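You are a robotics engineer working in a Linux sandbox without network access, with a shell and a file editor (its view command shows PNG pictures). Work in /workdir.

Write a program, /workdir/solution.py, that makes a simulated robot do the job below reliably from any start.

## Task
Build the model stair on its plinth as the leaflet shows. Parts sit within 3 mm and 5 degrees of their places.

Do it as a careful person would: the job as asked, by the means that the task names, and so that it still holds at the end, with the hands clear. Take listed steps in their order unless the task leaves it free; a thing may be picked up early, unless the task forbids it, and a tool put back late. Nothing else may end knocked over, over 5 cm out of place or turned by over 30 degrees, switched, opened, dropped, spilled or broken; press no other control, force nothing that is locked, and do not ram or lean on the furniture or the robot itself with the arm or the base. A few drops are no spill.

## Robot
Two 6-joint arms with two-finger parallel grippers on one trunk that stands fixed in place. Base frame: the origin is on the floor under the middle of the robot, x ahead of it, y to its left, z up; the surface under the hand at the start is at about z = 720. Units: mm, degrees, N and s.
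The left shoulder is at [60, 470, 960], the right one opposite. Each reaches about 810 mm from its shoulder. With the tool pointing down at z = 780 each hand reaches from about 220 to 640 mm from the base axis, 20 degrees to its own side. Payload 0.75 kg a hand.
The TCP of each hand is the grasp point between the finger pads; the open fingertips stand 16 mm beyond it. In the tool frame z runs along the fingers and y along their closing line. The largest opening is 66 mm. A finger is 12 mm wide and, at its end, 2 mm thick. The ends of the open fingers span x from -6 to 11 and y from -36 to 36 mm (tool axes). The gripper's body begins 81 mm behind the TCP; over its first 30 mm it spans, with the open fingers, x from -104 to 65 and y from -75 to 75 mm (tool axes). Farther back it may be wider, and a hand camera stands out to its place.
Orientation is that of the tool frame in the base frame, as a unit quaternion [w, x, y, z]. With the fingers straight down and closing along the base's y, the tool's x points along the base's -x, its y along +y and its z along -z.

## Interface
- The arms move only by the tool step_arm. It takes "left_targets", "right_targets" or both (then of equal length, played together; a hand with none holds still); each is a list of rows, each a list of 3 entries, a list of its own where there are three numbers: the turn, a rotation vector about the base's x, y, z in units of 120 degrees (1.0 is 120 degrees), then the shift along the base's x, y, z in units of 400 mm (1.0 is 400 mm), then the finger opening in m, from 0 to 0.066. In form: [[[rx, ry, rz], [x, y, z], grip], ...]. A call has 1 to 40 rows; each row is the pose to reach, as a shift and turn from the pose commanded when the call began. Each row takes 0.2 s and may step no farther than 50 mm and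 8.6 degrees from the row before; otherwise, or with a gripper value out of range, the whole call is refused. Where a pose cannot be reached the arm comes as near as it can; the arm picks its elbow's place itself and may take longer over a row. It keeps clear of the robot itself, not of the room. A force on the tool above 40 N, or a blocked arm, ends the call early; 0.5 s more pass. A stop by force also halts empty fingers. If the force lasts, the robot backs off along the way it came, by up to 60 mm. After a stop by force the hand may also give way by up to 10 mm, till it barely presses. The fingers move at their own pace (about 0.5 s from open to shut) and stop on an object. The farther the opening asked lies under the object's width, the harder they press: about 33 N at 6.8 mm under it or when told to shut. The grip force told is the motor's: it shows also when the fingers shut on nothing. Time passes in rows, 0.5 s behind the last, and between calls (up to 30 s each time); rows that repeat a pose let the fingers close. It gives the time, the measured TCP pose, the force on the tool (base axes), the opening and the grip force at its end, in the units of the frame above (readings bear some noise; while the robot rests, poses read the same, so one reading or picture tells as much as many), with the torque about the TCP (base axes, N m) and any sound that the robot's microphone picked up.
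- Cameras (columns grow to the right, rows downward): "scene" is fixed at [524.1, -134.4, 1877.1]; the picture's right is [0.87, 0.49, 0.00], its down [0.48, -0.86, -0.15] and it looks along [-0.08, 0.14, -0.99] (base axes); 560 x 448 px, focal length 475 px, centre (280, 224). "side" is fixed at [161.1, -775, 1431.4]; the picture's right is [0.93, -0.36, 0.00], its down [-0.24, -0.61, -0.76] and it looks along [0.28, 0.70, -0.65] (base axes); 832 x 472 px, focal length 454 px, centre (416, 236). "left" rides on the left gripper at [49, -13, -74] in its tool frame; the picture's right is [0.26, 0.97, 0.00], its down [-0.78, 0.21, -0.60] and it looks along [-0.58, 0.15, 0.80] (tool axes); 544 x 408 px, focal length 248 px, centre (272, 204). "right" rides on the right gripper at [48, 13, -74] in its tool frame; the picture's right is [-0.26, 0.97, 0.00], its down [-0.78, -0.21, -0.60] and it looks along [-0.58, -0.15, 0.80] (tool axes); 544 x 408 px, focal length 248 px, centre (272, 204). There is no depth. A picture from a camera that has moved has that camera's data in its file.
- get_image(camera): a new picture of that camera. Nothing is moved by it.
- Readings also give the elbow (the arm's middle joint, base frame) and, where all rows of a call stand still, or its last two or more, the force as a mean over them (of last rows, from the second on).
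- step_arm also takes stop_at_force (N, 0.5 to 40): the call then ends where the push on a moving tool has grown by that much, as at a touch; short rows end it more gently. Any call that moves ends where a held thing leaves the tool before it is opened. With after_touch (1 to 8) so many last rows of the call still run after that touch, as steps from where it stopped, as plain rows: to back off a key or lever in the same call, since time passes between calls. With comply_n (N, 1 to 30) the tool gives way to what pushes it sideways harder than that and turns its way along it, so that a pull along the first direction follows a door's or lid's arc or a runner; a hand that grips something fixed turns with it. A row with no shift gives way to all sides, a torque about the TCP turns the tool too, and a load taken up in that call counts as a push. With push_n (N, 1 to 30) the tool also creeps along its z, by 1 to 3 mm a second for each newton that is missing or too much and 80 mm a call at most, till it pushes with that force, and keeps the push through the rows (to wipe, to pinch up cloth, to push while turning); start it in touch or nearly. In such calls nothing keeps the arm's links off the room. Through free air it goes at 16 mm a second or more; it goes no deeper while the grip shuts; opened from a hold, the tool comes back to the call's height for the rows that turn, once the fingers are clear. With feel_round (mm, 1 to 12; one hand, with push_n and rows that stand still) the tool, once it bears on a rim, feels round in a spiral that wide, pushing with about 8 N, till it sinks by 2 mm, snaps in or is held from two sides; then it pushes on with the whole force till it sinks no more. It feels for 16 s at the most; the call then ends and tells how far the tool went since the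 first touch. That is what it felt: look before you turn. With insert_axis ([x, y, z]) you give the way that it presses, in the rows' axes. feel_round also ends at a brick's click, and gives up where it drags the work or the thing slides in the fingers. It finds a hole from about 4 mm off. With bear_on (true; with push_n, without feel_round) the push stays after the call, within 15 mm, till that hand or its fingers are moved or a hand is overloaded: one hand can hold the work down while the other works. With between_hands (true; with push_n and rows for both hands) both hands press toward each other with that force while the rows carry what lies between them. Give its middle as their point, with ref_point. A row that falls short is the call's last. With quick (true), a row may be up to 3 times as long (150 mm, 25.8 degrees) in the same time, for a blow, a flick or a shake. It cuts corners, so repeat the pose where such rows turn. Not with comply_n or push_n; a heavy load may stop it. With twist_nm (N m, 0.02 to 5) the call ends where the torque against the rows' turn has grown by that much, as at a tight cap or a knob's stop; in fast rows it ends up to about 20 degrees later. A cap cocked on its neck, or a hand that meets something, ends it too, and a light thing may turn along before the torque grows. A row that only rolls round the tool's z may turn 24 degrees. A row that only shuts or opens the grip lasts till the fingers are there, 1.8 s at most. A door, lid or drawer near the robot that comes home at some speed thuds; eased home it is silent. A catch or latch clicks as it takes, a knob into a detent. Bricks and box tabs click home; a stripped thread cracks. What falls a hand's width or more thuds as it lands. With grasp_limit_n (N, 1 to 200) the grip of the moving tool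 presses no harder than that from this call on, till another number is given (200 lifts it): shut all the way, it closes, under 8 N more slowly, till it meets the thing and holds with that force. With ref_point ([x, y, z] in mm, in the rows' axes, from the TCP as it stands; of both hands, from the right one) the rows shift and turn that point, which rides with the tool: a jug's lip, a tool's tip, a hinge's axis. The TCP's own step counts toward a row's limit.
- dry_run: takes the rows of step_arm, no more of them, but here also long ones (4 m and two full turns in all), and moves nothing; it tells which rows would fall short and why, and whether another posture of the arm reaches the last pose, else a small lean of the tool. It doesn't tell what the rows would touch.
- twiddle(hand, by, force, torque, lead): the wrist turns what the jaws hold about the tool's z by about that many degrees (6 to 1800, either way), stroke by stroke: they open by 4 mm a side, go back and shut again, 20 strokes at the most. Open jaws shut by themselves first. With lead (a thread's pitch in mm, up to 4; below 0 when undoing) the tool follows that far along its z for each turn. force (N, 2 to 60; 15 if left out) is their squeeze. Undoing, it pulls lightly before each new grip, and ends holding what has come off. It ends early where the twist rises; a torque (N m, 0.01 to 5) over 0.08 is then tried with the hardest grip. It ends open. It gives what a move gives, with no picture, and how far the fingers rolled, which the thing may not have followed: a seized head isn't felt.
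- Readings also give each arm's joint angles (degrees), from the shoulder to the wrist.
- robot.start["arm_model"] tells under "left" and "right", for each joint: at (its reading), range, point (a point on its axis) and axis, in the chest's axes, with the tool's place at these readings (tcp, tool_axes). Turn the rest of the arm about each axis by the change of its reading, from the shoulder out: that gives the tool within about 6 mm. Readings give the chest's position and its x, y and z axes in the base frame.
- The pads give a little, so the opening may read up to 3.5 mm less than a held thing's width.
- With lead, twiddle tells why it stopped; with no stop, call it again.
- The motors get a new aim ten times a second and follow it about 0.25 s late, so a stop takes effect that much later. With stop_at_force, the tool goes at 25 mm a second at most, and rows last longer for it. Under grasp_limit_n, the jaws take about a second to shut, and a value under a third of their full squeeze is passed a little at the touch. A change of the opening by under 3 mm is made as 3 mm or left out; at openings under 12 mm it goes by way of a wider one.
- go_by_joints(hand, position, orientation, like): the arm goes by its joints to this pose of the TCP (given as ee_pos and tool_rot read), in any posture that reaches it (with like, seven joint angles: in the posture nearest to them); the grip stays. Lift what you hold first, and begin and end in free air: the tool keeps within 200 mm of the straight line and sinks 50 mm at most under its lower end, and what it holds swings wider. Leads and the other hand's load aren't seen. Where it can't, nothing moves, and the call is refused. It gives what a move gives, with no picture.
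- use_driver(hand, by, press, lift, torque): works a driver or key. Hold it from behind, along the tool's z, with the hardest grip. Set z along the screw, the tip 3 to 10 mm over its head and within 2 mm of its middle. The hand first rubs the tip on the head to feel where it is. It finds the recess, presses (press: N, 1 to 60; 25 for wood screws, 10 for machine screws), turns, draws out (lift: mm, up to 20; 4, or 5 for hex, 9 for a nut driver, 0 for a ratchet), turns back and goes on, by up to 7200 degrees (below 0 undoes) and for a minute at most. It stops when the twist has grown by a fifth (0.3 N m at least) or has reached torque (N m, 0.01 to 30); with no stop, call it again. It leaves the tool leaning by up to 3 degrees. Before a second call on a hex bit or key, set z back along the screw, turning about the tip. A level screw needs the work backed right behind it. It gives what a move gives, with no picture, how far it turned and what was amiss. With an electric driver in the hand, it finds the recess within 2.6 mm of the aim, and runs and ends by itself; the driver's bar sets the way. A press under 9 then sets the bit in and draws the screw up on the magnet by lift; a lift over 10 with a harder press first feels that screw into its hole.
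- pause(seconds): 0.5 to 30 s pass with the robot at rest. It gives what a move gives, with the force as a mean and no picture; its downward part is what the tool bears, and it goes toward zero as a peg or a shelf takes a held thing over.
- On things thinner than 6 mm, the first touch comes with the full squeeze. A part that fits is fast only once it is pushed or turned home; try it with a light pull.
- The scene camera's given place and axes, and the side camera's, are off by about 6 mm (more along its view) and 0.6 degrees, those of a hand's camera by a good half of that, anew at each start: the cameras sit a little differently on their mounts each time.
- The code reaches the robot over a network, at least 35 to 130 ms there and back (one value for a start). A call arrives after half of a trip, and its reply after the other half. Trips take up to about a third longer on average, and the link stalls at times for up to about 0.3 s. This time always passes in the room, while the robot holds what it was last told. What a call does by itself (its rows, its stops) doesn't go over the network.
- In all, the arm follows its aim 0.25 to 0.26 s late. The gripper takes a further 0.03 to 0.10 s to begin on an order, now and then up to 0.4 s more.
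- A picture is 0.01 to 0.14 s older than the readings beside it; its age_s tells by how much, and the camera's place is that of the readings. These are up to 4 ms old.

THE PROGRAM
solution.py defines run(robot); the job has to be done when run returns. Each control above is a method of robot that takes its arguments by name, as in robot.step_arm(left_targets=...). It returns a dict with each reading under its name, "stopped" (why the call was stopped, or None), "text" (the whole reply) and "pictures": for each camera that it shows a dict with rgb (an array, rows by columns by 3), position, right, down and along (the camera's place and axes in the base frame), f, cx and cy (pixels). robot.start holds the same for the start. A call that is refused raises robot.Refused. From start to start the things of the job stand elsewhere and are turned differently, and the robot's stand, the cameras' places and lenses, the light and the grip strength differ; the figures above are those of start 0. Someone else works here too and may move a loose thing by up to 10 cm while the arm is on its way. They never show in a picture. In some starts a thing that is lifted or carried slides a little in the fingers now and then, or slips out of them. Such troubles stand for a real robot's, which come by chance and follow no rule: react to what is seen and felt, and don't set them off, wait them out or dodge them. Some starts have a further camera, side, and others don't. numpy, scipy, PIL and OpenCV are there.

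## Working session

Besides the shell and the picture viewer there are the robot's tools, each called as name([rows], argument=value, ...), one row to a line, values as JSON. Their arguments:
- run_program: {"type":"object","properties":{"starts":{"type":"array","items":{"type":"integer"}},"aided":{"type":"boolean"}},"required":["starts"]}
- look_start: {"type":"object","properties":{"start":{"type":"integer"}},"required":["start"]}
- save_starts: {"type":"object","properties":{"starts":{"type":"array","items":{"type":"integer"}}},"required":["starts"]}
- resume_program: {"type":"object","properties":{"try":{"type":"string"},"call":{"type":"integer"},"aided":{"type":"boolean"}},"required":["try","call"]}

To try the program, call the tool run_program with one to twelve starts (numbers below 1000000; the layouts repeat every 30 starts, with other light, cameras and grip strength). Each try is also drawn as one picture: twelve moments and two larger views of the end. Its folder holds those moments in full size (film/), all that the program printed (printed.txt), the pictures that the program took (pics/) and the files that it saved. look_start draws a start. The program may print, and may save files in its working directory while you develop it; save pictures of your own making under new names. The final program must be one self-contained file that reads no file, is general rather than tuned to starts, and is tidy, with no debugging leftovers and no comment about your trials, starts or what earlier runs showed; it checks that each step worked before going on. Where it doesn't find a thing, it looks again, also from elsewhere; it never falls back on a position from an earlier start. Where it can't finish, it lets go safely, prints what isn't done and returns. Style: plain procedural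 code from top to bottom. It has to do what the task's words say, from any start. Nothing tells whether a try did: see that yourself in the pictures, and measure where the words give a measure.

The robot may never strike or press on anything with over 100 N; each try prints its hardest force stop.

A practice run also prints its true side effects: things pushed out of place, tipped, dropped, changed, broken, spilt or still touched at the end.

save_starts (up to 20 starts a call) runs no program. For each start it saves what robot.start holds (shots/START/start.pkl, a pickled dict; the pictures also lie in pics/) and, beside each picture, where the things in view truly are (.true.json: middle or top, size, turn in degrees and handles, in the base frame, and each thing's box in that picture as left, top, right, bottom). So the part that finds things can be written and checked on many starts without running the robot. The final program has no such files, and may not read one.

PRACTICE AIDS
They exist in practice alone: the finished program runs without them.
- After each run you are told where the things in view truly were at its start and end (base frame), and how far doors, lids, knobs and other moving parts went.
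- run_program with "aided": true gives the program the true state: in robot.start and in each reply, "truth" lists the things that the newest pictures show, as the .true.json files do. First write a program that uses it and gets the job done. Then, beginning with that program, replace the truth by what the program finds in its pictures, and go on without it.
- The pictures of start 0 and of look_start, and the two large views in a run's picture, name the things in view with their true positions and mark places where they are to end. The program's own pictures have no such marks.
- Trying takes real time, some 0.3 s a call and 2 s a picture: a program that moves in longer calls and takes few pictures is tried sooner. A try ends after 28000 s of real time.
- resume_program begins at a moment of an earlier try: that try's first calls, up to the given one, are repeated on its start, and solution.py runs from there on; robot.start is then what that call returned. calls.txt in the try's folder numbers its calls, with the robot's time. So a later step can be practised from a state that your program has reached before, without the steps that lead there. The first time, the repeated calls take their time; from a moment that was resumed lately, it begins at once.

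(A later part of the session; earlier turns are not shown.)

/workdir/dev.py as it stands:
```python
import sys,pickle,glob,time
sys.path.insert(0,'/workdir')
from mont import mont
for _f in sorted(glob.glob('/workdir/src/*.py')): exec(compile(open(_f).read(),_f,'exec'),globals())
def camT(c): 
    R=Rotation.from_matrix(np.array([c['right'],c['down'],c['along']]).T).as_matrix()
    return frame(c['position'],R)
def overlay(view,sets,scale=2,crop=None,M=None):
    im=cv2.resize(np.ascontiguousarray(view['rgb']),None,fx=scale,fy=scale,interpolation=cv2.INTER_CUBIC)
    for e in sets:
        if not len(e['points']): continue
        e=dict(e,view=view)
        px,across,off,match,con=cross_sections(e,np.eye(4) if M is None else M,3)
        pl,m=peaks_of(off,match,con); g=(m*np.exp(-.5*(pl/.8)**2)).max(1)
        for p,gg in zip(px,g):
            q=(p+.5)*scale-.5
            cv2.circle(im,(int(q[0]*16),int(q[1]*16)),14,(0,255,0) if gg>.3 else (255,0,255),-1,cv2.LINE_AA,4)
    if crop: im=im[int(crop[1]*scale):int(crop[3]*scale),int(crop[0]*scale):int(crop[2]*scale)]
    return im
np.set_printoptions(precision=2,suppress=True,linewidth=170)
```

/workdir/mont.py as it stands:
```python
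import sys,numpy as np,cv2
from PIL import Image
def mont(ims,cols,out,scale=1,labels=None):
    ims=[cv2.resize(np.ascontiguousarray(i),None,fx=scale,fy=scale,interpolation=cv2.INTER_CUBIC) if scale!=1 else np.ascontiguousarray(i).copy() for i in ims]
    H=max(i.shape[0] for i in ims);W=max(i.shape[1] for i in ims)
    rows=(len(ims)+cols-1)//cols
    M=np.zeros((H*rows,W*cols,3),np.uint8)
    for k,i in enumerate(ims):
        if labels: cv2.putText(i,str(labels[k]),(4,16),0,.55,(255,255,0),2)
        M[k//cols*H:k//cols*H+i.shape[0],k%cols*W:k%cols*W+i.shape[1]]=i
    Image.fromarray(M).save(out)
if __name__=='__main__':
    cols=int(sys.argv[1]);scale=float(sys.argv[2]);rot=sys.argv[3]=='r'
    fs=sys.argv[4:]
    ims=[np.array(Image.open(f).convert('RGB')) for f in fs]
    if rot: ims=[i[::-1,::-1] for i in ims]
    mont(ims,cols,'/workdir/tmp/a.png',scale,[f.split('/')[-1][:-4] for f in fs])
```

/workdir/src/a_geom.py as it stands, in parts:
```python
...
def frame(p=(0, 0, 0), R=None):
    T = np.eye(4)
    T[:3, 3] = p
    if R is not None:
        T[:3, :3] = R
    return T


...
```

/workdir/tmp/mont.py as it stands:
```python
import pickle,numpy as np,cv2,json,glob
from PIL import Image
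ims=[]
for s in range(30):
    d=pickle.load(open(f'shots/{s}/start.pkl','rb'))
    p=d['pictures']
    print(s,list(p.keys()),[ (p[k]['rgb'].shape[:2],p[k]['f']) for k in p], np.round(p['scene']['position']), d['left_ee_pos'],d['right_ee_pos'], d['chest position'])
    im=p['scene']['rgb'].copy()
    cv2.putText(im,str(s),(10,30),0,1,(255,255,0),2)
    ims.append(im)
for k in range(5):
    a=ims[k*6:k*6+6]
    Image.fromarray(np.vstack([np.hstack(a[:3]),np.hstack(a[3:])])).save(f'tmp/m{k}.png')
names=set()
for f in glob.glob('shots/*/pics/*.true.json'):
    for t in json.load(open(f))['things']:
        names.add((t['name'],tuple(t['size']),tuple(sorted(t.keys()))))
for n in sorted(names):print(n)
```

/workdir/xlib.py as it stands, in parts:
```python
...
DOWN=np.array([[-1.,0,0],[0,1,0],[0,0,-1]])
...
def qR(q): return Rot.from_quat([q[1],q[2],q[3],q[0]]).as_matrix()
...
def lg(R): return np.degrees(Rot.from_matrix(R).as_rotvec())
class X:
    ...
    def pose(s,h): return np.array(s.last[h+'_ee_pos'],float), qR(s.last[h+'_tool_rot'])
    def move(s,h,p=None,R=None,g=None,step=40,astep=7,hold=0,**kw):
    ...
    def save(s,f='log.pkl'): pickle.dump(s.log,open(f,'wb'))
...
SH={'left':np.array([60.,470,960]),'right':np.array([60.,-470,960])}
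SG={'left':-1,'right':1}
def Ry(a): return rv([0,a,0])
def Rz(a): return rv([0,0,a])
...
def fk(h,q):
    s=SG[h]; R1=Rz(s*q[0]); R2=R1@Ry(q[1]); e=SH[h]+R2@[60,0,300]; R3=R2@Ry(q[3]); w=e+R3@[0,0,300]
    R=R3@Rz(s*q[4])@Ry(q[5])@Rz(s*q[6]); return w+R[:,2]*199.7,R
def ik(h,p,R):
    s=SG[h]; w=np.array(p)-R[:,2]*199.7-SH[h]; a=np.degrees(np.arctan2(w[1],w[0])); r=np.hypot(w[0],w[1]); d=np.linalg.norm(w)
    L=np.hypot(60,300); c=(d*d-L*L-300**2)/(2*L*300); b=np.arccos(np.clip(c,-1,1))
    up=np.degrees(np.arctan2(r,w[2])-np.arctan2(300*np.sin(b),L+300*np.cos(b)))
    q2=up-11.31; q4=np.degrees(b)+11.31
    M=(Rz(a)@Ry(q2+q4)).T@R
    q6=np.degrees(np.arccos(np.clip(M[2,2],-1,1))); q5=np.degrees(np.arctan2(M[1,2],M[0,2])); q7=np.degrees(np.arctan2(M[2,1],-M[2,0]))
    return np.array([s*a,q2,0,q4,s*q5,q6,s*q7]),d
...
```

View /workdir/tmp/a.png

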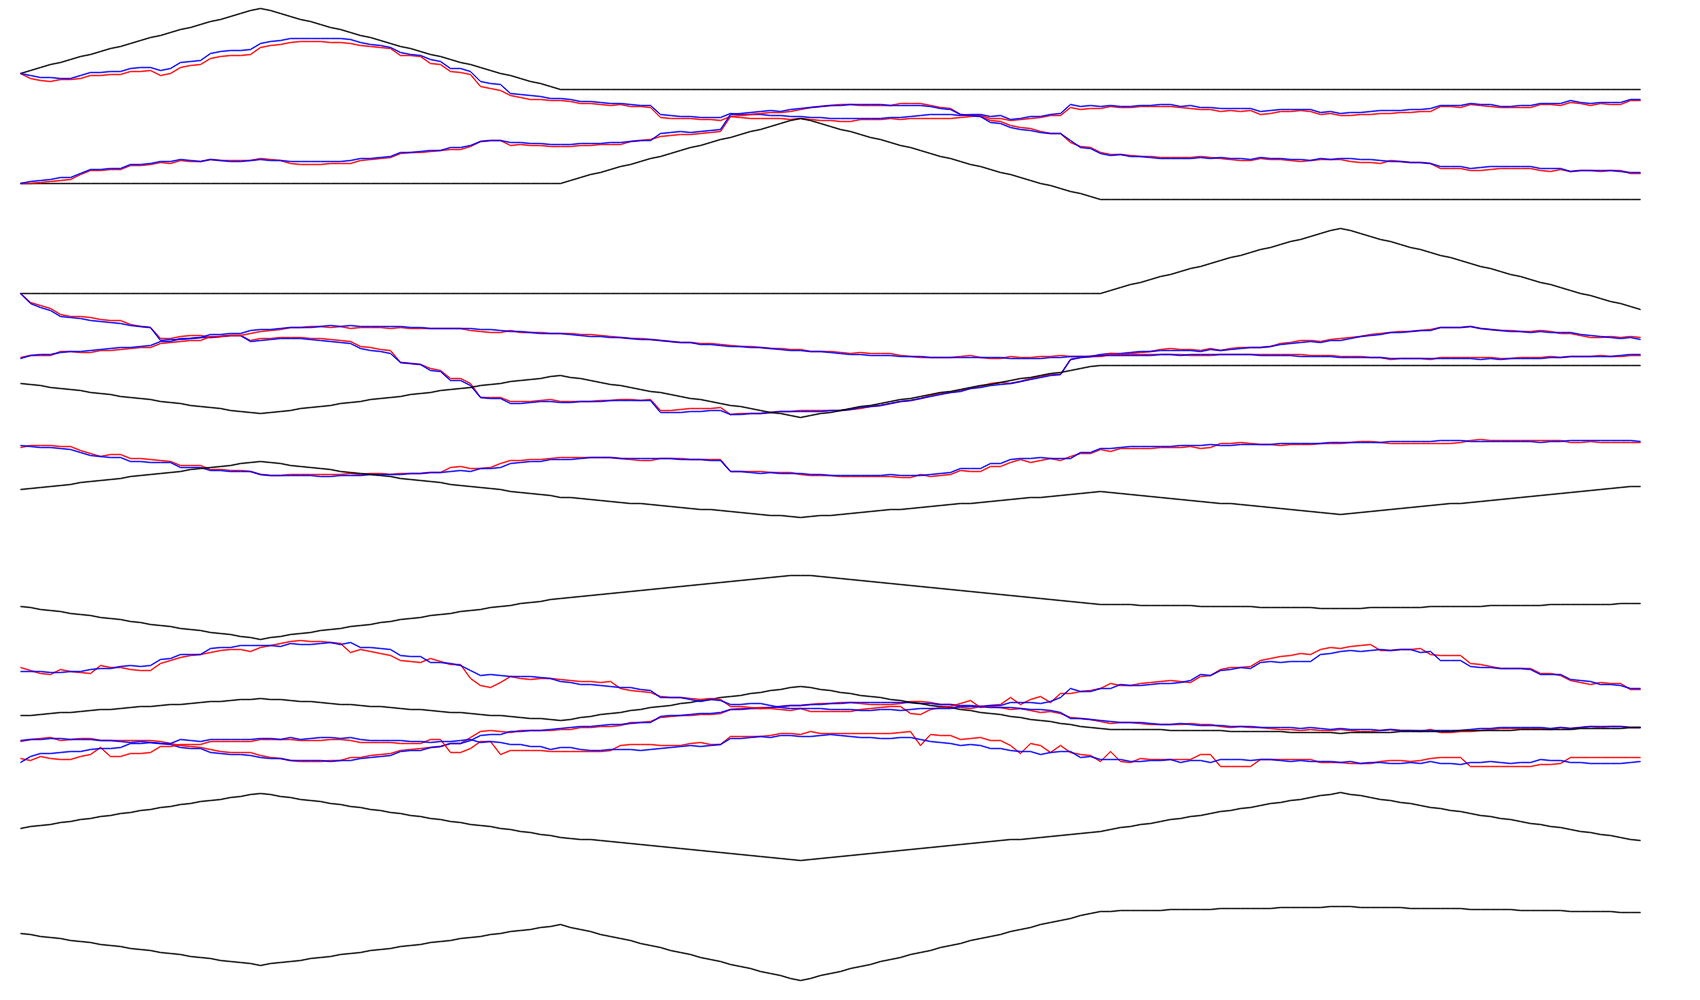

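```bash
cd /workdir; cat > plot.py <<'E'
import numpy as np,cv2
from PIL import Image
def plot(rows,out='/workdir/tmp/a.png',W=1600,H=150,names=None):
    im=np.full((H*len(rows),W,3),255,np.uint8);cols=[(0,0,0),(255,0,0),(0,0,255),(0,160,0),(200,0,200)]
    for r,ys in enumerate(rows):
        lo=min(np.nanmin(y) for y in ys);hi=max(np.nanmax(y) for y in ys)+1e-9
        cv2.line(im,(0,r*H),(W,r*H),(150,150,150),1)
        cv2.putText(im,'%s %.2f..%.2f'%(names[r] if names else r,lo,hi),(4,r*H+14),0,.5,(0,0,0),1)
        for c,y in zip(cols,ys):
            P=np.c_[10+np.arange(len(y))*(W-20)/max(1,len(y)-1),r*H+H-6-(np.array(y)-lo)/(hi-lo)*(H-12)]
            cv2.polylines(im,[(P*16).astype(np.int32)],False,c,1,cv2.LINE_AA,4)
            if len(y)<400:
                for p in P: cv2.circle(im,(int(p[0]),int(p[1])),1,c,-1)
    Image.fromarray(im).save(out)
E
python3 - <<'E'
import sys;sys.path.insert(0,'/workdir')
import xlib
from dev import *
from plot import plot
out=pickle.load(open('/workdir/tmp/fine.pkl','rb'));J=[0,1,3,4,5,6]
L=pickle.load(open('/workdir/runs/008_start0/log.pkl','rb'))
t=np.array([L[i][2]['reading']['clock'] for i in range(35,198)])
S=pickle.load(open('/workdir/shots/0/start.pkl','rb'))
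R0=xlib.qR(S['left_tool_rot'])
qc=np.array([xlib.ik('left',o[0][0],o[0][1]@R0.T@xlib.DOWN)[0][J] for o in out]);qr=np.array([xlib.ik('left',o[1][:3,3],o[1][:3,:3])[0][J] for o in out]);qt=np.array([xlib.ik('left',o[2][:3,3],o[2][:3,:3])[0][J] for o in out])
plot([[qc[:,a],qr[:,a],qt[:,a]-(qt-qr)[:,a].mean()] for a in range(6)]+[[np.r_[np.diff(t),1]]],H=150)
print(open('/workdir/runs/008_start0/calls.txt').read()[-600:])
E
```

```text
4 376.6 s step_arm
425 376.8 s get_image
426 377.9 s step_arm
427 378.0 s get_image
428 379.1 s step_arm
429 379.2 s get_image
430 380.3 s step_arm
431 380.4 s get_image
432 381.5 s step_arm
433 381.6 s get_image
434 382.7 s step_arm
435 382.9 s get_image
436 383.9 s step_arm
437 384.1 s get_image
438 385.1 s step_arm
439 385.2 s get_image
440 386.3 s step_arm
441 386.5 s get_image
442 387.5 s step_arm
443 387.7 s get_image
444 388.7 s step_arm
445 388.9 s get_image
446 389.9 s step_arm
447 390.1 s get_image
448 391.1 s step_arm
449 391.2 s get_image
450 392.3 s step_arm
451 392.4 s get_image
```

View /workdir/tmp/a.png

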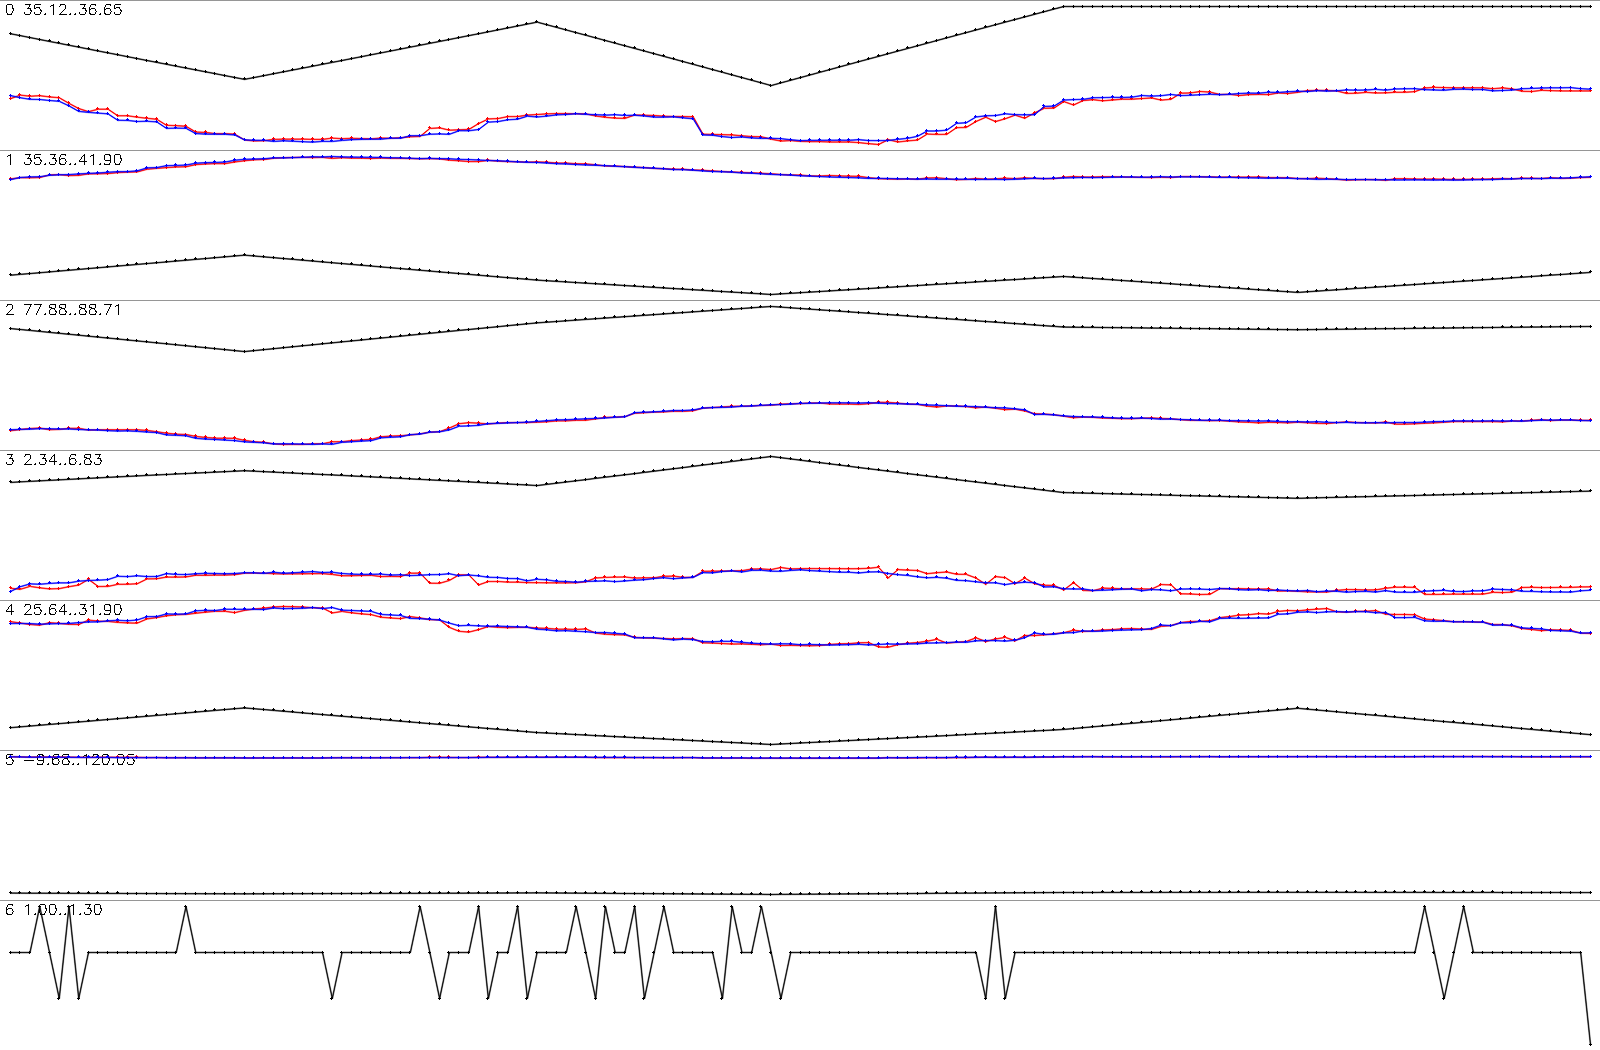

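```bash
cd /workdir; cat > solution.py <<'E'
import sys,os,time
sys.path.insert(0,'/workdir')
from xlib import *
def run(robot):
    x=X(robot); x.f=open('x.txt','w'); h='left'; log=[]
    x.cmd[h]=(x.cmd[h][0],DOWN)
    x.move('right',[300,-300,1000],DOWN)
    R=Rz(-40)@Ry(-30)@DOWN; p=np.array([520,120,850.])
    def rec(tag): log.append((tag,x.last['clock'],x.cmd[h],x.pose(h),x.last[h+'_ft_force'],time.time()))
    def wait(tag,n,dt=.5):
        rec(tag)
        for k in range(n): x.last=robot.pause(seconds=dt); rec(tag)
    def rows(qs,**k):
        p0,R0=x.cmd[h]; rr=[]
        for q in qs:
            p,R=fk(h,q); rr.append([list(lg(R@R0.T)/120),list((p-p0)/400),.066])
        x.last=robot.step_arm(left_targets=rr,**k); x.cmd[h]=(p,R)
    x.move(h,p+[0,0,100],R); x.move(h,p,R); wait('down',10); wait('down',5,5)
    q=ik(h,p,R)[0]; m=np.array([1,1,0,1,1,1,1.])
    for d in (.2,-.2,.6,-.6,1.5,-1.5):
        q=q+d*m; rows([q]); wait('step',8); wait('step',2,4)
    for k in range(10):
        q=q+.05*m; rows([q]); rec('small')
    for k in range(10): rows([q]); rec('same')
    rng=np.random.default_rng(0)
    for mode in range(3):
      for k in range(5):
        s=rng.choice([-1,1],7)*m
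        rows([q+s*2]*2); rows([q]); rec('back')
        if mode==0: rows([q+m*a*(-1)**i for i,a in enumerate(np.linspace(1.2,0,12))])
        if mode==1: rows([q+m*a*(-1)**(i//2) for i,a in enumerate(np.linspace(1.0,0,20))])
        if mode==2: rows([q]*20)
        wait('dither%d'%mode,2)
    pickle.dump(log,open('log.pkl','wb'))
E
```

```text
(no output)
```

run_program(starts=[0])

```text
start 0: the program crashed; ended at 180 s after 107 calls; force stops 0; side effects: none; picture: runs/009_start0/film.png
truly, at the start (base frame, mm): plain string middle [515.0, -260.0, 790.0], turned -90.0 degrees; bored string middle [575.0, -260.0, 790.0], turned -90.0 degrees; riser middle [515.0, 372.0, 739.0], turned -90.0 degrees; tread middle [340.0, 444.0, 732.0], turned -86.0 degrees; spindle middle [405.0, -185.0, 786.0], turned -90.0 degrees; riser middle [515.0, 334.0, 739.0], turned -90.0 degrees; tread middle [345.0, 366.0, 732.0], turned -84.0 degrees; spindle middle [405.0, -225.0, 786.0], turned -90.0 degrees; riser middle [515.0, 296.0, 739.0], turned -90.0 degrees; tread middle [350.0, 278.0, 732.0], turned -103.0 degrees; spindle middle [405.0, -265.0, 786.0], turned -90.0 degrees; riser middle [515.0, 258.0, 739.0], turned -90.0 degrees; tread middle [352.0, 190.0, 732.0], turned -90.0 degrees; spindle middle [405.0, -305.0, 786.0], turned -90.0 degrees; handrail middle [357.0, -18.0, 728.0], turned -74.0 degrees; short newel post middle [357.0, -380.0, 804.0], turned -90.0 degrees
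truly, at the end (base frame, mm): plain string middle [515.0, -260.0, 790.0], turned -90.0 degrees; bored string middle [575.0, -260.0, 790.0], turned -90.0 degrees; riser middle [515.0, 372.0, 739.0], turned -90.0 degrees; tread middle [340.0, 444.0, 732.0], turned -86.0 degrees; spindle middle [405.0, -185.0, 786.0], turned -90.0 degrees; riser middle [515.0, 334.0, 739.0], turned -90.0 degrees; tread middle [345.0, 366.0, 732.0], turned -84.0 degrees; spindle middle [405.0, -225.0, 786.0], turned -90.0 degrees; riser middle [515.0, 296.0, 739.0], turned -90.0 degrees; tread middle [350.0, 278.0, 732.0], turned -103.0 degrees; spindle middle [405.0, -265.0, 786.0], turned -90.0 degrees; riser middle [515.0, 258.0, 739.0], turned -90.0 degrees; tread middle [352.0, 190.0, 732.0], turned -90.0 degrees; spindle middle [405.0, -305.0, 786.0], turned -90.0 degrees; handrail middle [357.0, -18.0, 728.0], turned -74.0 degrees; short newel post middle [357.0, -380.0, 804.0], turned -90.0 degrees
Traceback (most recent call last):
  File "solution.py", line 30, in run
    if mode==0: rows([q+m*a*(-1)**i for i,a in enumerate(np.linspace(1.2,0,12))])
                ~~~~^^^^^^^^^^^^^^^^^^^^^^^^^^^^^^^^^^^^^^^^^^^^^^^^^^^^^^^^^^^^^
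  File "solution.py", line 17, in rows
    x.last=robot.step_arm(left_targets=rr,**k); x.cmd[h]=(p,R)
           ~~~~~~~~~~~~~~^^^^^^^^^^^^^^^^^^^^^
Refused: row 2 steps farther than a row can; nothing moved
```

```bash
cd /workdir; python3 - <<'E'
import sys;sys.path.insert(0,'/workdir')
import xlib
from dev import *
from plot import plot
L=pickle.load(open(sorted(glob.glob('/workdir/runs/*_start0/log.pkl'))[-1],'rb'));J=[0,1,3,4,5,6]
qc=np.array([xlib.ik('left',*l[2])[0][J] for l in L]);qr=np.array([xlib.ik('left',*l[3])[0][J] for l in L]);t=np.array([l[1] for l in L])
plot([[qc[:,a],qr[:,a]] for a in range(6)]+[[np.r_[np.diff(t),1]]],H=150)
print(L[-1][5]-L[0][5],t[-1],len(L))
E
```

```text
Traceback (most recent call last):
  File "<stdin>", line 6, in <module>
TypeError: ik() takes 3 positional arguments but 7 were given
```

View /workdir/tmp/a.png

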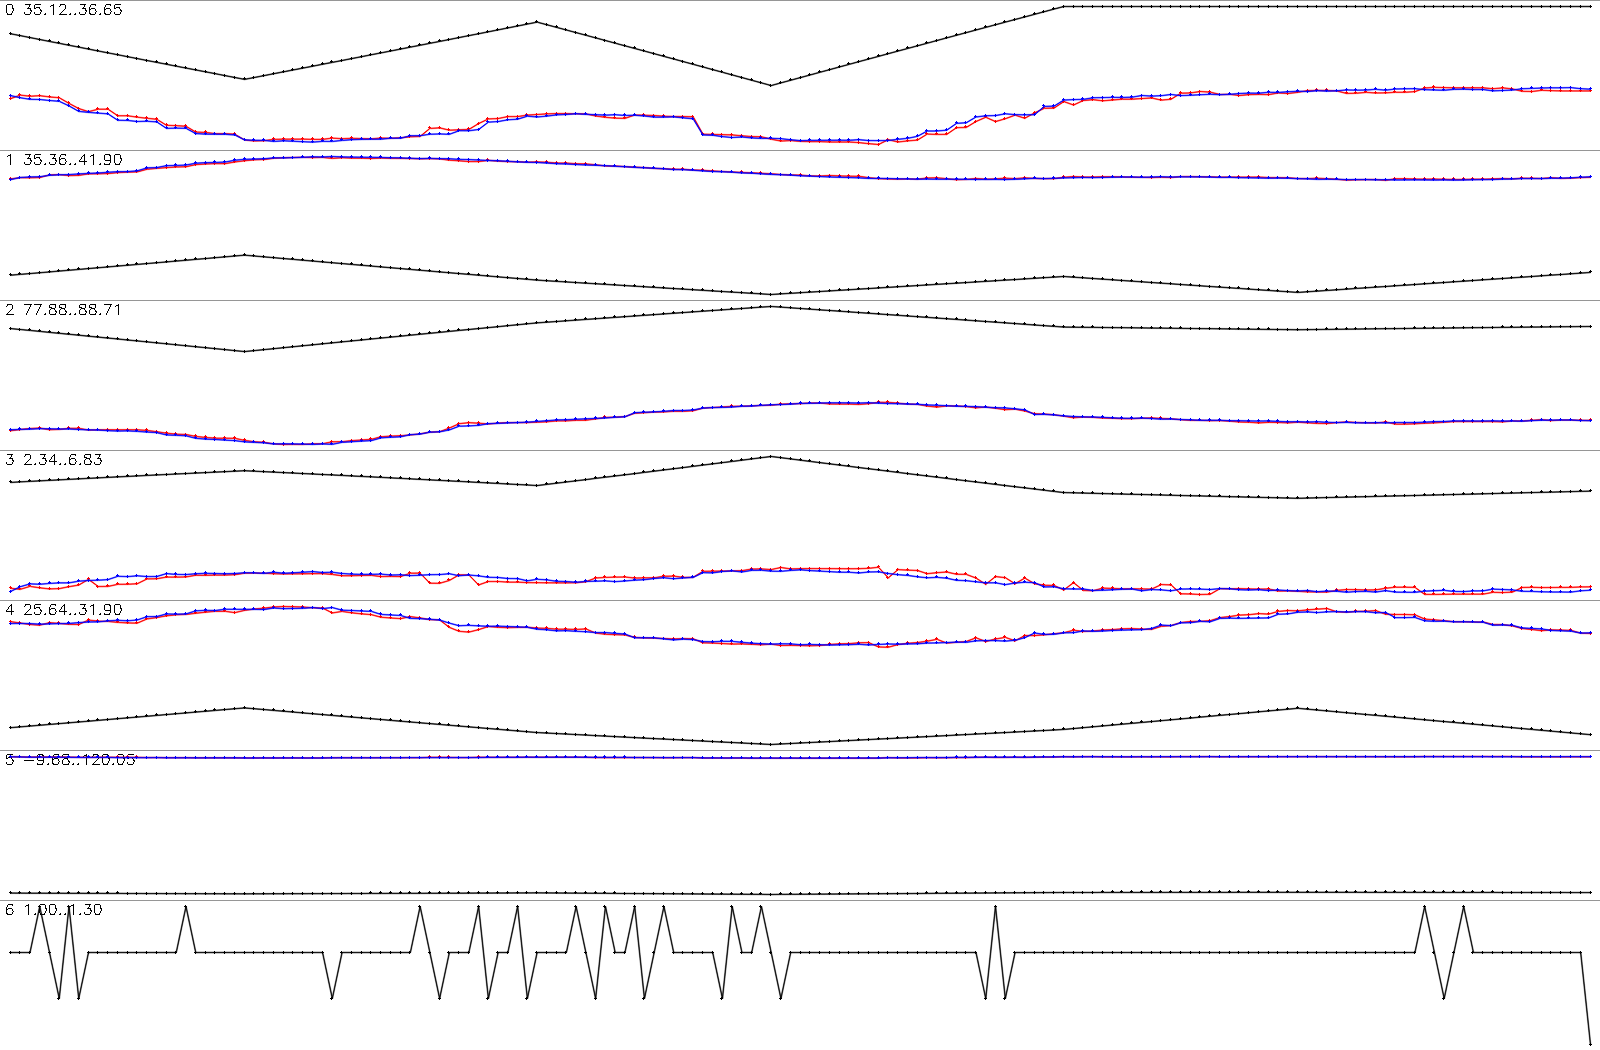

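```bash
cd /workdir; sed -i 's/np.linspace(1.2,0,12)/np.linspace(1.0,0,12)/; s/rows(\[q+m\*a\*(-1)\*\*i /rows([q+m2*a*(-1)**i /; s/rows(\[q+m\*a\*(-1)\*\*(i/rows([q+m2*a*(-1)**(i/; s/rows(\[q+s\*2\]\*2)/rows([q+s*.8,q+s*1.6,q+s*1.6])/; s/m=np.array(\[1,1,0,1,1,1,1.\])/m=np.array([1,1,0,1,1,1,1.]); m2=np.array([.5,1,0,-.6,.6,-.6,.6])/' solution.py
cat > tmp/pl.py <<'E'
import sys;sys.path.insert(0,'/workdir')
import xlib
from dev import *
from plot import plot
L=pickle.load(open(sorted(glob.glob('/workdir/runs/*_start0/log.pkl'))[-1],'rb'));J=[0,1,3,4,5,6]
qc=np.array([xlib.ik('left',*l[2])[0][J] for l in L]);qr=np.array([xlib.ik('left',*l[3])[0][J] for l in L]);t=np.array([l[1] for l in L])
plot([[qc[:,a],qr[:,a]] for a in range(6)]+[[np.r_[np.diff(t),1]]],H=150)
print(L[-1][5]-L[0][5],t[-1],len(L))
E
```

```text
(no output)
```

run_program(starts=[0])

```text
start 0: the program ran to its end; ended at 305 s after 179 calls; force stops 0; side effects: none; picture: runs/010_start0/film.png
truly, at the start (base frame, mm): plain string middle [515.0, -260.0, 790.0], turned -90.0 degrees; bored string middle [575.0, -260.0, 790.0], turned -90.0 degrees; riser middle [515.0, 372.0, 739.0], turned -90.0 degrees; tread middle [340.0, 444.0, 732.0], turned -86.0 degrees; spindle middle [405.0, -185.0, 786.0], turned -90.0 degrees; riser middle [515.0, 334.0, 739.0], turned -90.0 degrees; tread middle [345.0, 366.0, 732.0], turned -84.0 degrees; spindle middle [405.0, -225.0, 786.0], turned -90.0 degrees; riser middle [515.0, 296.0, 739.0], turned -90.0 degrees; tread middle [350.0, 278.0, 732.0], turned -103.0 degrees; spindle middle [405.0, -265.0, 786.0], turned -90.0 degrees; riser middle [515.0, 258.0, 739.0], turned -90.0 degrees; tread middle [352.0, 190.0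, 732.0], turned -90.0 degrees; spindle middle [405.0, -305.0, 786.0], turned -90.0 degrees; handrail middle [357.0, -18.0, 728.0], turned -74.0 degrees; short newel post middle [357.0, -380.0, 804.0], turned -90.0 degrees
truly, at the end (base frame, mm): plain string middle [515.0, -260.0, 790.0], turned -90.0 degrees; bored string middle [575.0, -260.0, 790.0], turned -90.0 degrees; riser middle [515.0, 372.0, 739.0], turned -90.0 degrees; tread middle [340.0, 444.0, 732.0], turned -86.0 degrees; spindle middle [405.0, -185.0, 786.0], turned -90.0 degrees; riser middle [515.0, 334.0, 739.0], turned -90.0 degrees; tread middle [345.0, 366.0, 732.0], turned -84.0 degrees; spindle middle [405.0, -225.0, 786.0], turned -90.0 degrees; riser middle [515.0, 296.0, 739.0], turned -90.0 degrees; tread middle [350.0, 278.0, 732.0], turned -103.0 degrees; spindle middle [405.0, -265.0, 786.0], turned -90.0 degrees; riser middle [515.0, 258.0, 739.0], turned -90.0 degrees; tread middle [352.0, 190.0, 732.0], turned -90.0 degrees; spindle middle [405.0, -305.0, 786.0], turned -90.0 degrees; handrail middle [357.0, -18.0, 728.0], turned -74.0 degrees; short newel post middle [357.0, -380.0, 804.0], turned -90.0 degrees
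```

```bash
cd /workdir; python3 tmp/pl.py
```

```text
60.24866700172424 304.9 169
```

View /workdir/tmp/a.png

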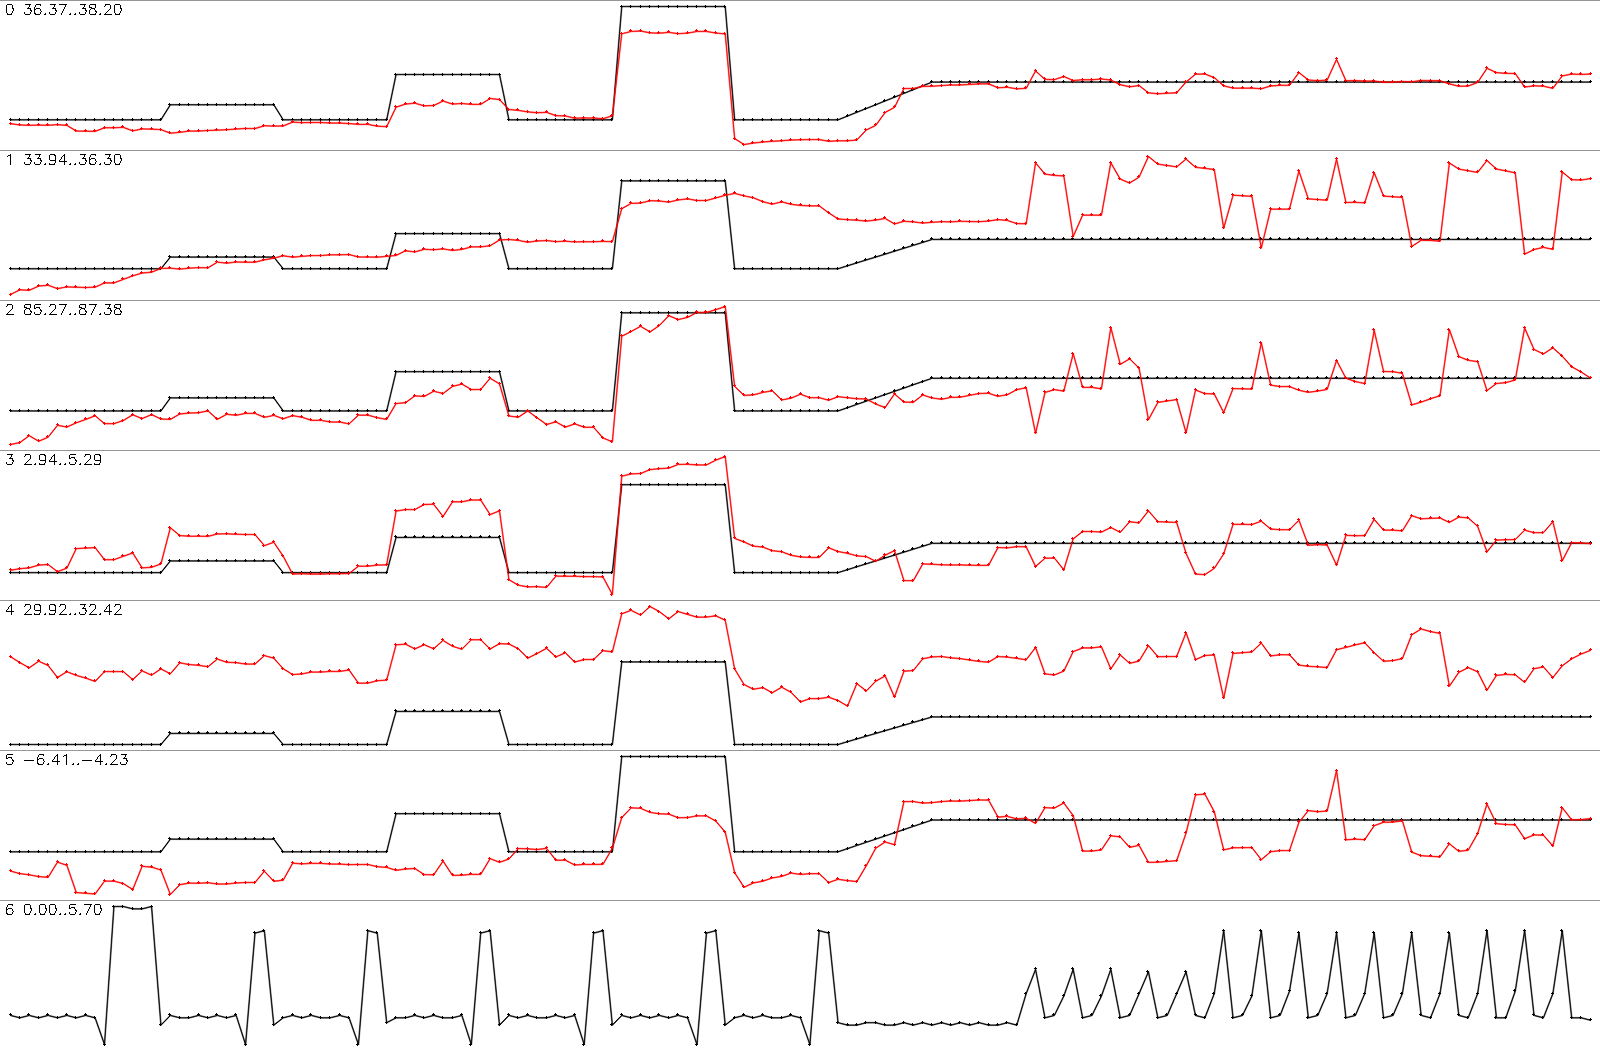

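```bash
cd /workdir; cat > tmp/pl2.py <<'E'
import sys;sys.path.insert(0,'/workdir')
import xlib
from dev import *
from plot import plot
J=[0,1,3,4,5,6]
def chain(h,q):
    s=xlib.SG[h];Rz,Ry=xlib.Rz,xlib.Ry;S=xlib.SH[h]
    R1=Rz(s*q[0]);R2=R1@Ry(q[1]);e=S+R2@[60,0,300];R3=R2@Ry(q[2]);w=e+R3@[0,0,300];R4=R3@Rz(s*q[3]);R5=R4@Ry(q[4]);R=R5@Rz(s*q[5])
    return frame(w+R[:,2]*199.7,R),[S,S,e,w,w,w],[s*EZ,R1[:,1],R1[:,1],s*R3[:,2],R4[:,1],s*R[:,2]]
L=pickle.load(open('/workdir/runs/010_start0/log.pkl','rb'))
qc=np.array([xlib.ik('left',*l[2])[0][J] for l in L]);qr=np.array([xlib.ik('left',*l[3])[0][J] for l in L])
tau=[]
for l,q in zip(L,qr):
    T,P,A=chain('left',q);tau.append([np.cross(T[:3,3]-p,l[4])@a/1000 for p,a in zip(P,A)])
tau=np.array(tau)
rows=[]
for a in range(3): rows+=[[qr[:,a]-qc[:,a]],[tau[:,a]]]
plot(rows,H=170)
L=pickle.load(open('runs/008_start0/log.pkl','rb'))
print(L[100][2]['reading']['text'])
E
python3 tmp/pl2.py
```

```text
clock: 275.9
left_ee_pos: [539.0, 122.8, 811.1]
left_tool_rot: [0.036, -0.66, 0.712, -0.238]
left_ft_force: [9.7, -8.0, -3.2]
left_torque: [0.18, 0.11, -0.05]
left_width: 66.0
left_finger_force: 0.0
left_joint angles: [35.4, 41.5, 0.0, 80.3, 2.9, 30.5, 118.9]
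left_elbow: [257.9, 329.1, 1145.0]
right_ee_pos: [298.4, -299.4, 1009.6]
right_tool_rot: [-0.001, 0.0, 1.0, 0.004]
right_ft_force: [0.6, 0.2, 0.1]
right_torque: [0.03, 0.0, 0.02]
right_width: 66.0
right_finger_force: 0.0
right_joint angles: [35.3, -11.6, 0.0, 112.4, 0.5, 79.0, 35.2]
right_elbow: [59.0, -471.0, 1266.1]
left joints allow a turn about the tool's z of: [290.0, -50.0]
chest position: [-0.0, -0.0, 960.2]
chest axes: [[1.0, 0.0, 0.0], [0.0, 1.0, 0.0], [0.0, 0.0, 1.0]]
```

View /workdir/tmp/a.png

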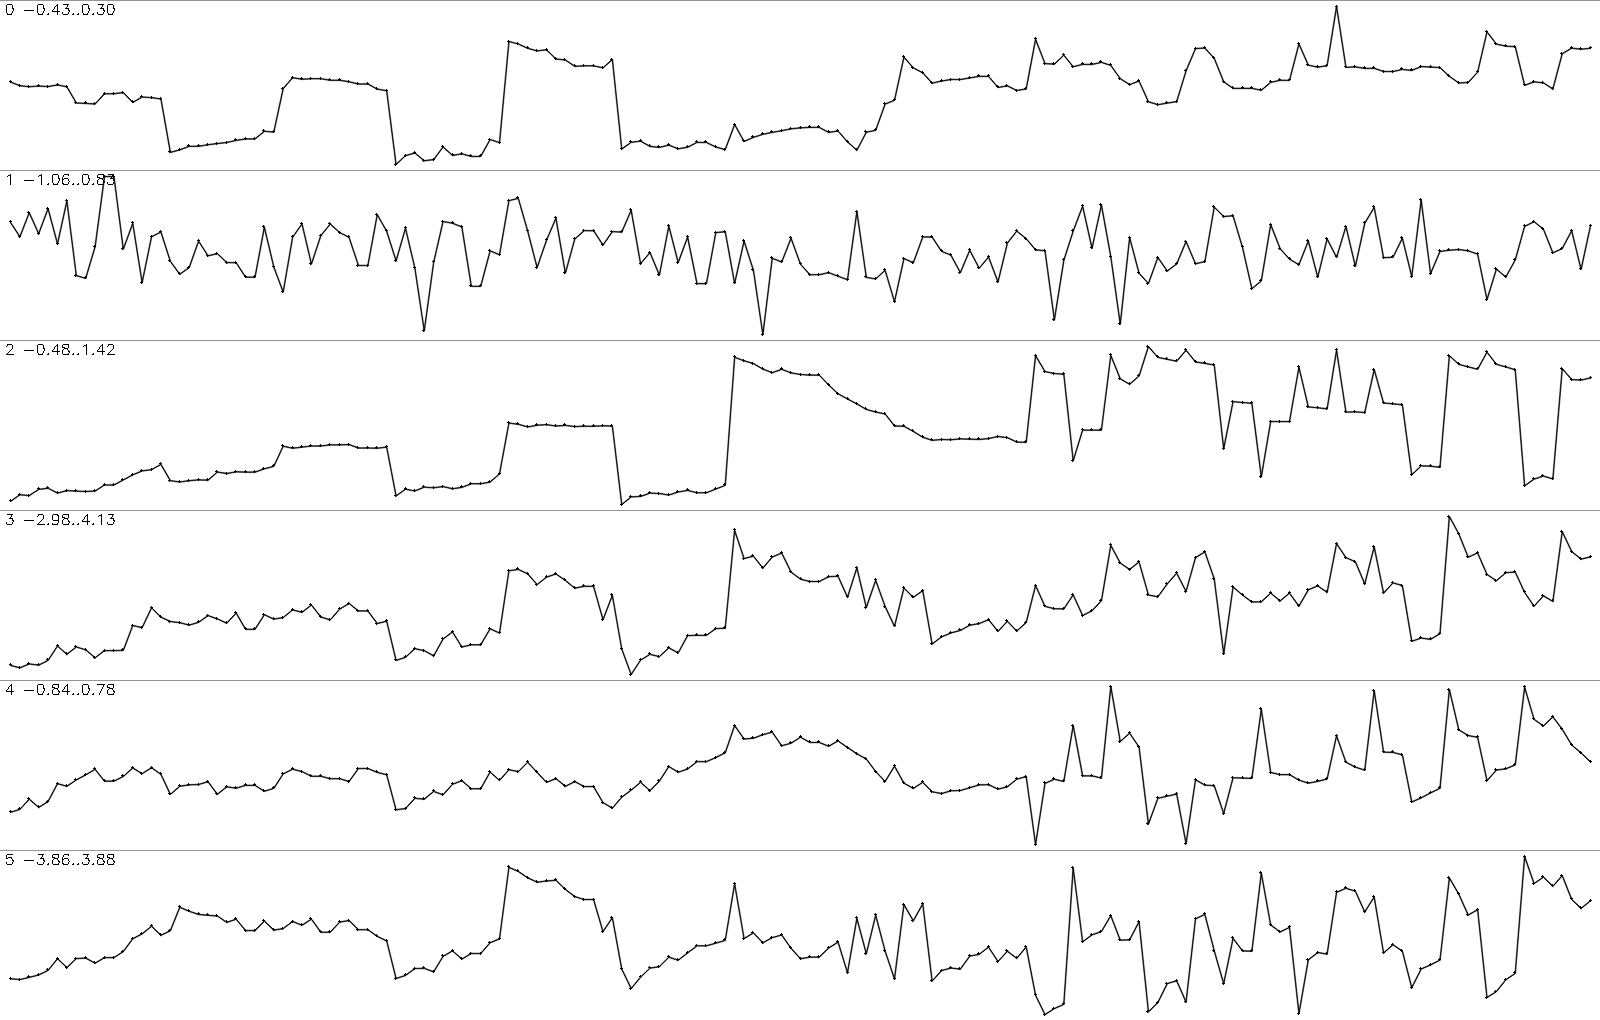

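```bash
cd /workdir; python3 - <<'E'
import pickle
L=pickle.load(open('runs/008_start0/log.pkl','rb'))
p=L[100][2]['pictures']['left'];print({k:v for k,v in p.items() if k!='rgb'}); print(L[100][2].keys()); print(L[100][2]['reading']['left_tool_rot'],L[100][2]['reading']['left_ee_pos'])
E
cat > solution.py <<'E'
import sys,os,time
sys.path.insert(0,'/workdir')
from xlib import *
def run(robot):
    x=X(robot); x.f=open('x.txt','w'); h='left'; log=[]
    x.cmd[h]=(x.cmd[h][0],DOWN)
    x.move('right',[300,-300,1000],DOWN)
    R=Rz(-40)@Ry(-30)@DOWN; p=np.array([520,120,870.])
    def rec(tag): log.append((tag,x.last['clock'],x.cmd[h],x.pose(h),x.last[h+'_ft_force'],x.last[h+'_torque'],x.last[h+'_joint angles'],x.last[h+'_elbow'],x.last['text']))
    def rows(qs,**k):
        p0,R0=x.cmd[h]; rr=[]
        for q in qs:
            p,R=fk(h,q); rr.append([list(lg(R@R0.T)/120),list((p-p0)/400),.066])
        x.last=robot.step_arm(left_targets=rr,**k); x.cmd[h]=(p,R)
    x.move(h,p+[0,0,100],R); x.move(h,p,R); x.last=robot.pause(seconds=20)
    q=ik(h,p,R)[0]
    for j,s in ((0,1),(1,2),(3,2),(4,1),(5,1)):
        for d in [.05]*14+[-.05]*14+[.2]*6+[-.2]*6+[1,0,0,-1,0,0,-1,0,1,0]:
            q=q+np.eye(7)[j]*d*s; rows([q]); rec(j)
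    pickle.dump(log,open('log.pkl','wb'))
E
cat > tmp/pl.py <<'E'
import sys;sys.path.insert(0,'/workdir')
import xlib
from dev import *
from plot import plot
L=pickle.load(open(sorted(glob.glob('/workdir/runs/*_start0/log.pkl'))[-1],'rb'));J=[0,1,3,4,5,6]
qc=np.array([xlib.ik('left',*l[2])[0][J] for l in L]);qr=np.array([xlib.ik('left',*l[3])[0][J] for l in L]);t=np.array([l[1] for l in L]);qj=np.array([l[6] for l in L])[:,J]
plot([[qc[:,a],qr[:,a],qj[:,a]] for a in range(6)],H=180,W=1800)
E
```

```text
{'position': array([518.2,  97.9, 893.4]), 'right': array([-0.924 , -0.2286, -0.3066]), 'down': array([-0.3089,  0.9189,  0.2456]), 'along': array([ 0.2256,  0.3217, -0.9196]), 'f': 248.2, 'cx': 272.0, 'cy': 204.0, 'age_s': 0.028}
dict_keys(['stopped', 'text', 'taken', 'pictures', 'reading', 'cmd'])
[0.036, -0.66, 0.712, -0.238] [539.0, 122.8, 811.1]
```

run_program(starts=[0])

```text
start 0: the program ran to its end; ended at 238 s after 254 calls; force stops 0; side effects: none; picture: runs/011_start0/film.png
truly, at the start (base frame, mm): plain string middle [515.0, -260.0, 790.0], turned -90.0 degrees; bored string middle [575.0, -260.0, 790.0], turned -90.0 degrees; riser middle [515.0, 372.0, 739.0], turned -90.0 degrees; tread middle [340.0, 444.0, 732.0], turned -86.0 degrees; spindle middle [405.0, -185.0, 786.0], turned -90.0 degrees; riser middle [515.0, 334.0, 739.0], turned -90.0 degrees; tread middle [345.0, 366.0, 732.0], turned -84.0 degrees; spindle middle [405.0, -225.0, 786.0], turned -90.0 degrees; riser middle [515.0, 296.0, 739.0], turned -90.0 degrees; tread middle [350.0, 278.0, 732.0], turned -103.0 degrees; spindle middle [405.0, -265.0, 786.0], turned -90.0 degrees; riser middle [515.0, 258.0, 739.0], turned -90.0 degrees; tread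 middle [352.0, 190.0, 732.0], turned -90.0 degrees; spindle middle [405.0, -305.0, 786.0], turned -90.0 degrees; handrail middle [357.0, -18.0, 728.0], turned -74.0 degrees; short newel post middle [357.0, -380.0, 804.0], turned -90.0 degrees
truly, at the end (base frame, mm): plain string middle [515.0, -260.0, 790.0], turned -90.0 degrees; bored string middle [575.0, -260.0, 790.0], turned -90.0 degrees; riser middle [515.0, 372.0, 739.0], turned -90.0 degrees; tread middle [340.0, 444.0, 732.0], turned -86.0 degrees; spindle middle [405.0, -185.0, 786.0], turned -90.0 degrees; riser middle [515.0, 334.0, 739.0], turned -90.0 degrees; tread middle [345.0, 366.0, 732.0], turned -84.0 degrees; spindle middle [405.0, -225.0, 786.0], turned -90.0 degrees; riser middle [515.0, 296.0, 739.0], turned -90.0 degrees; tread middle [350.0, 278.0, 732.0], turned -103.0 degrees; spindle middle [405.0, -265.0, 786.0], turned -90.0 degrees; riser middle [515.0, 258.0, 739.0], turned -90.0 degrees; tread middle [352.0, 190.0, 732.0], turned -90.0 degrees; spindle middle [405.0, -305.0, 786.0], turned -90.0 degrees; handrail middle [357.0, -18.0, 728.0], turned -74.0 degrees; short newel post middle [357.0, -380.0, 804.0], turned -90.0 degrees
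```

```bash
cd /workdir; python3 tmp/pl.py
```

```text
(no output)
```

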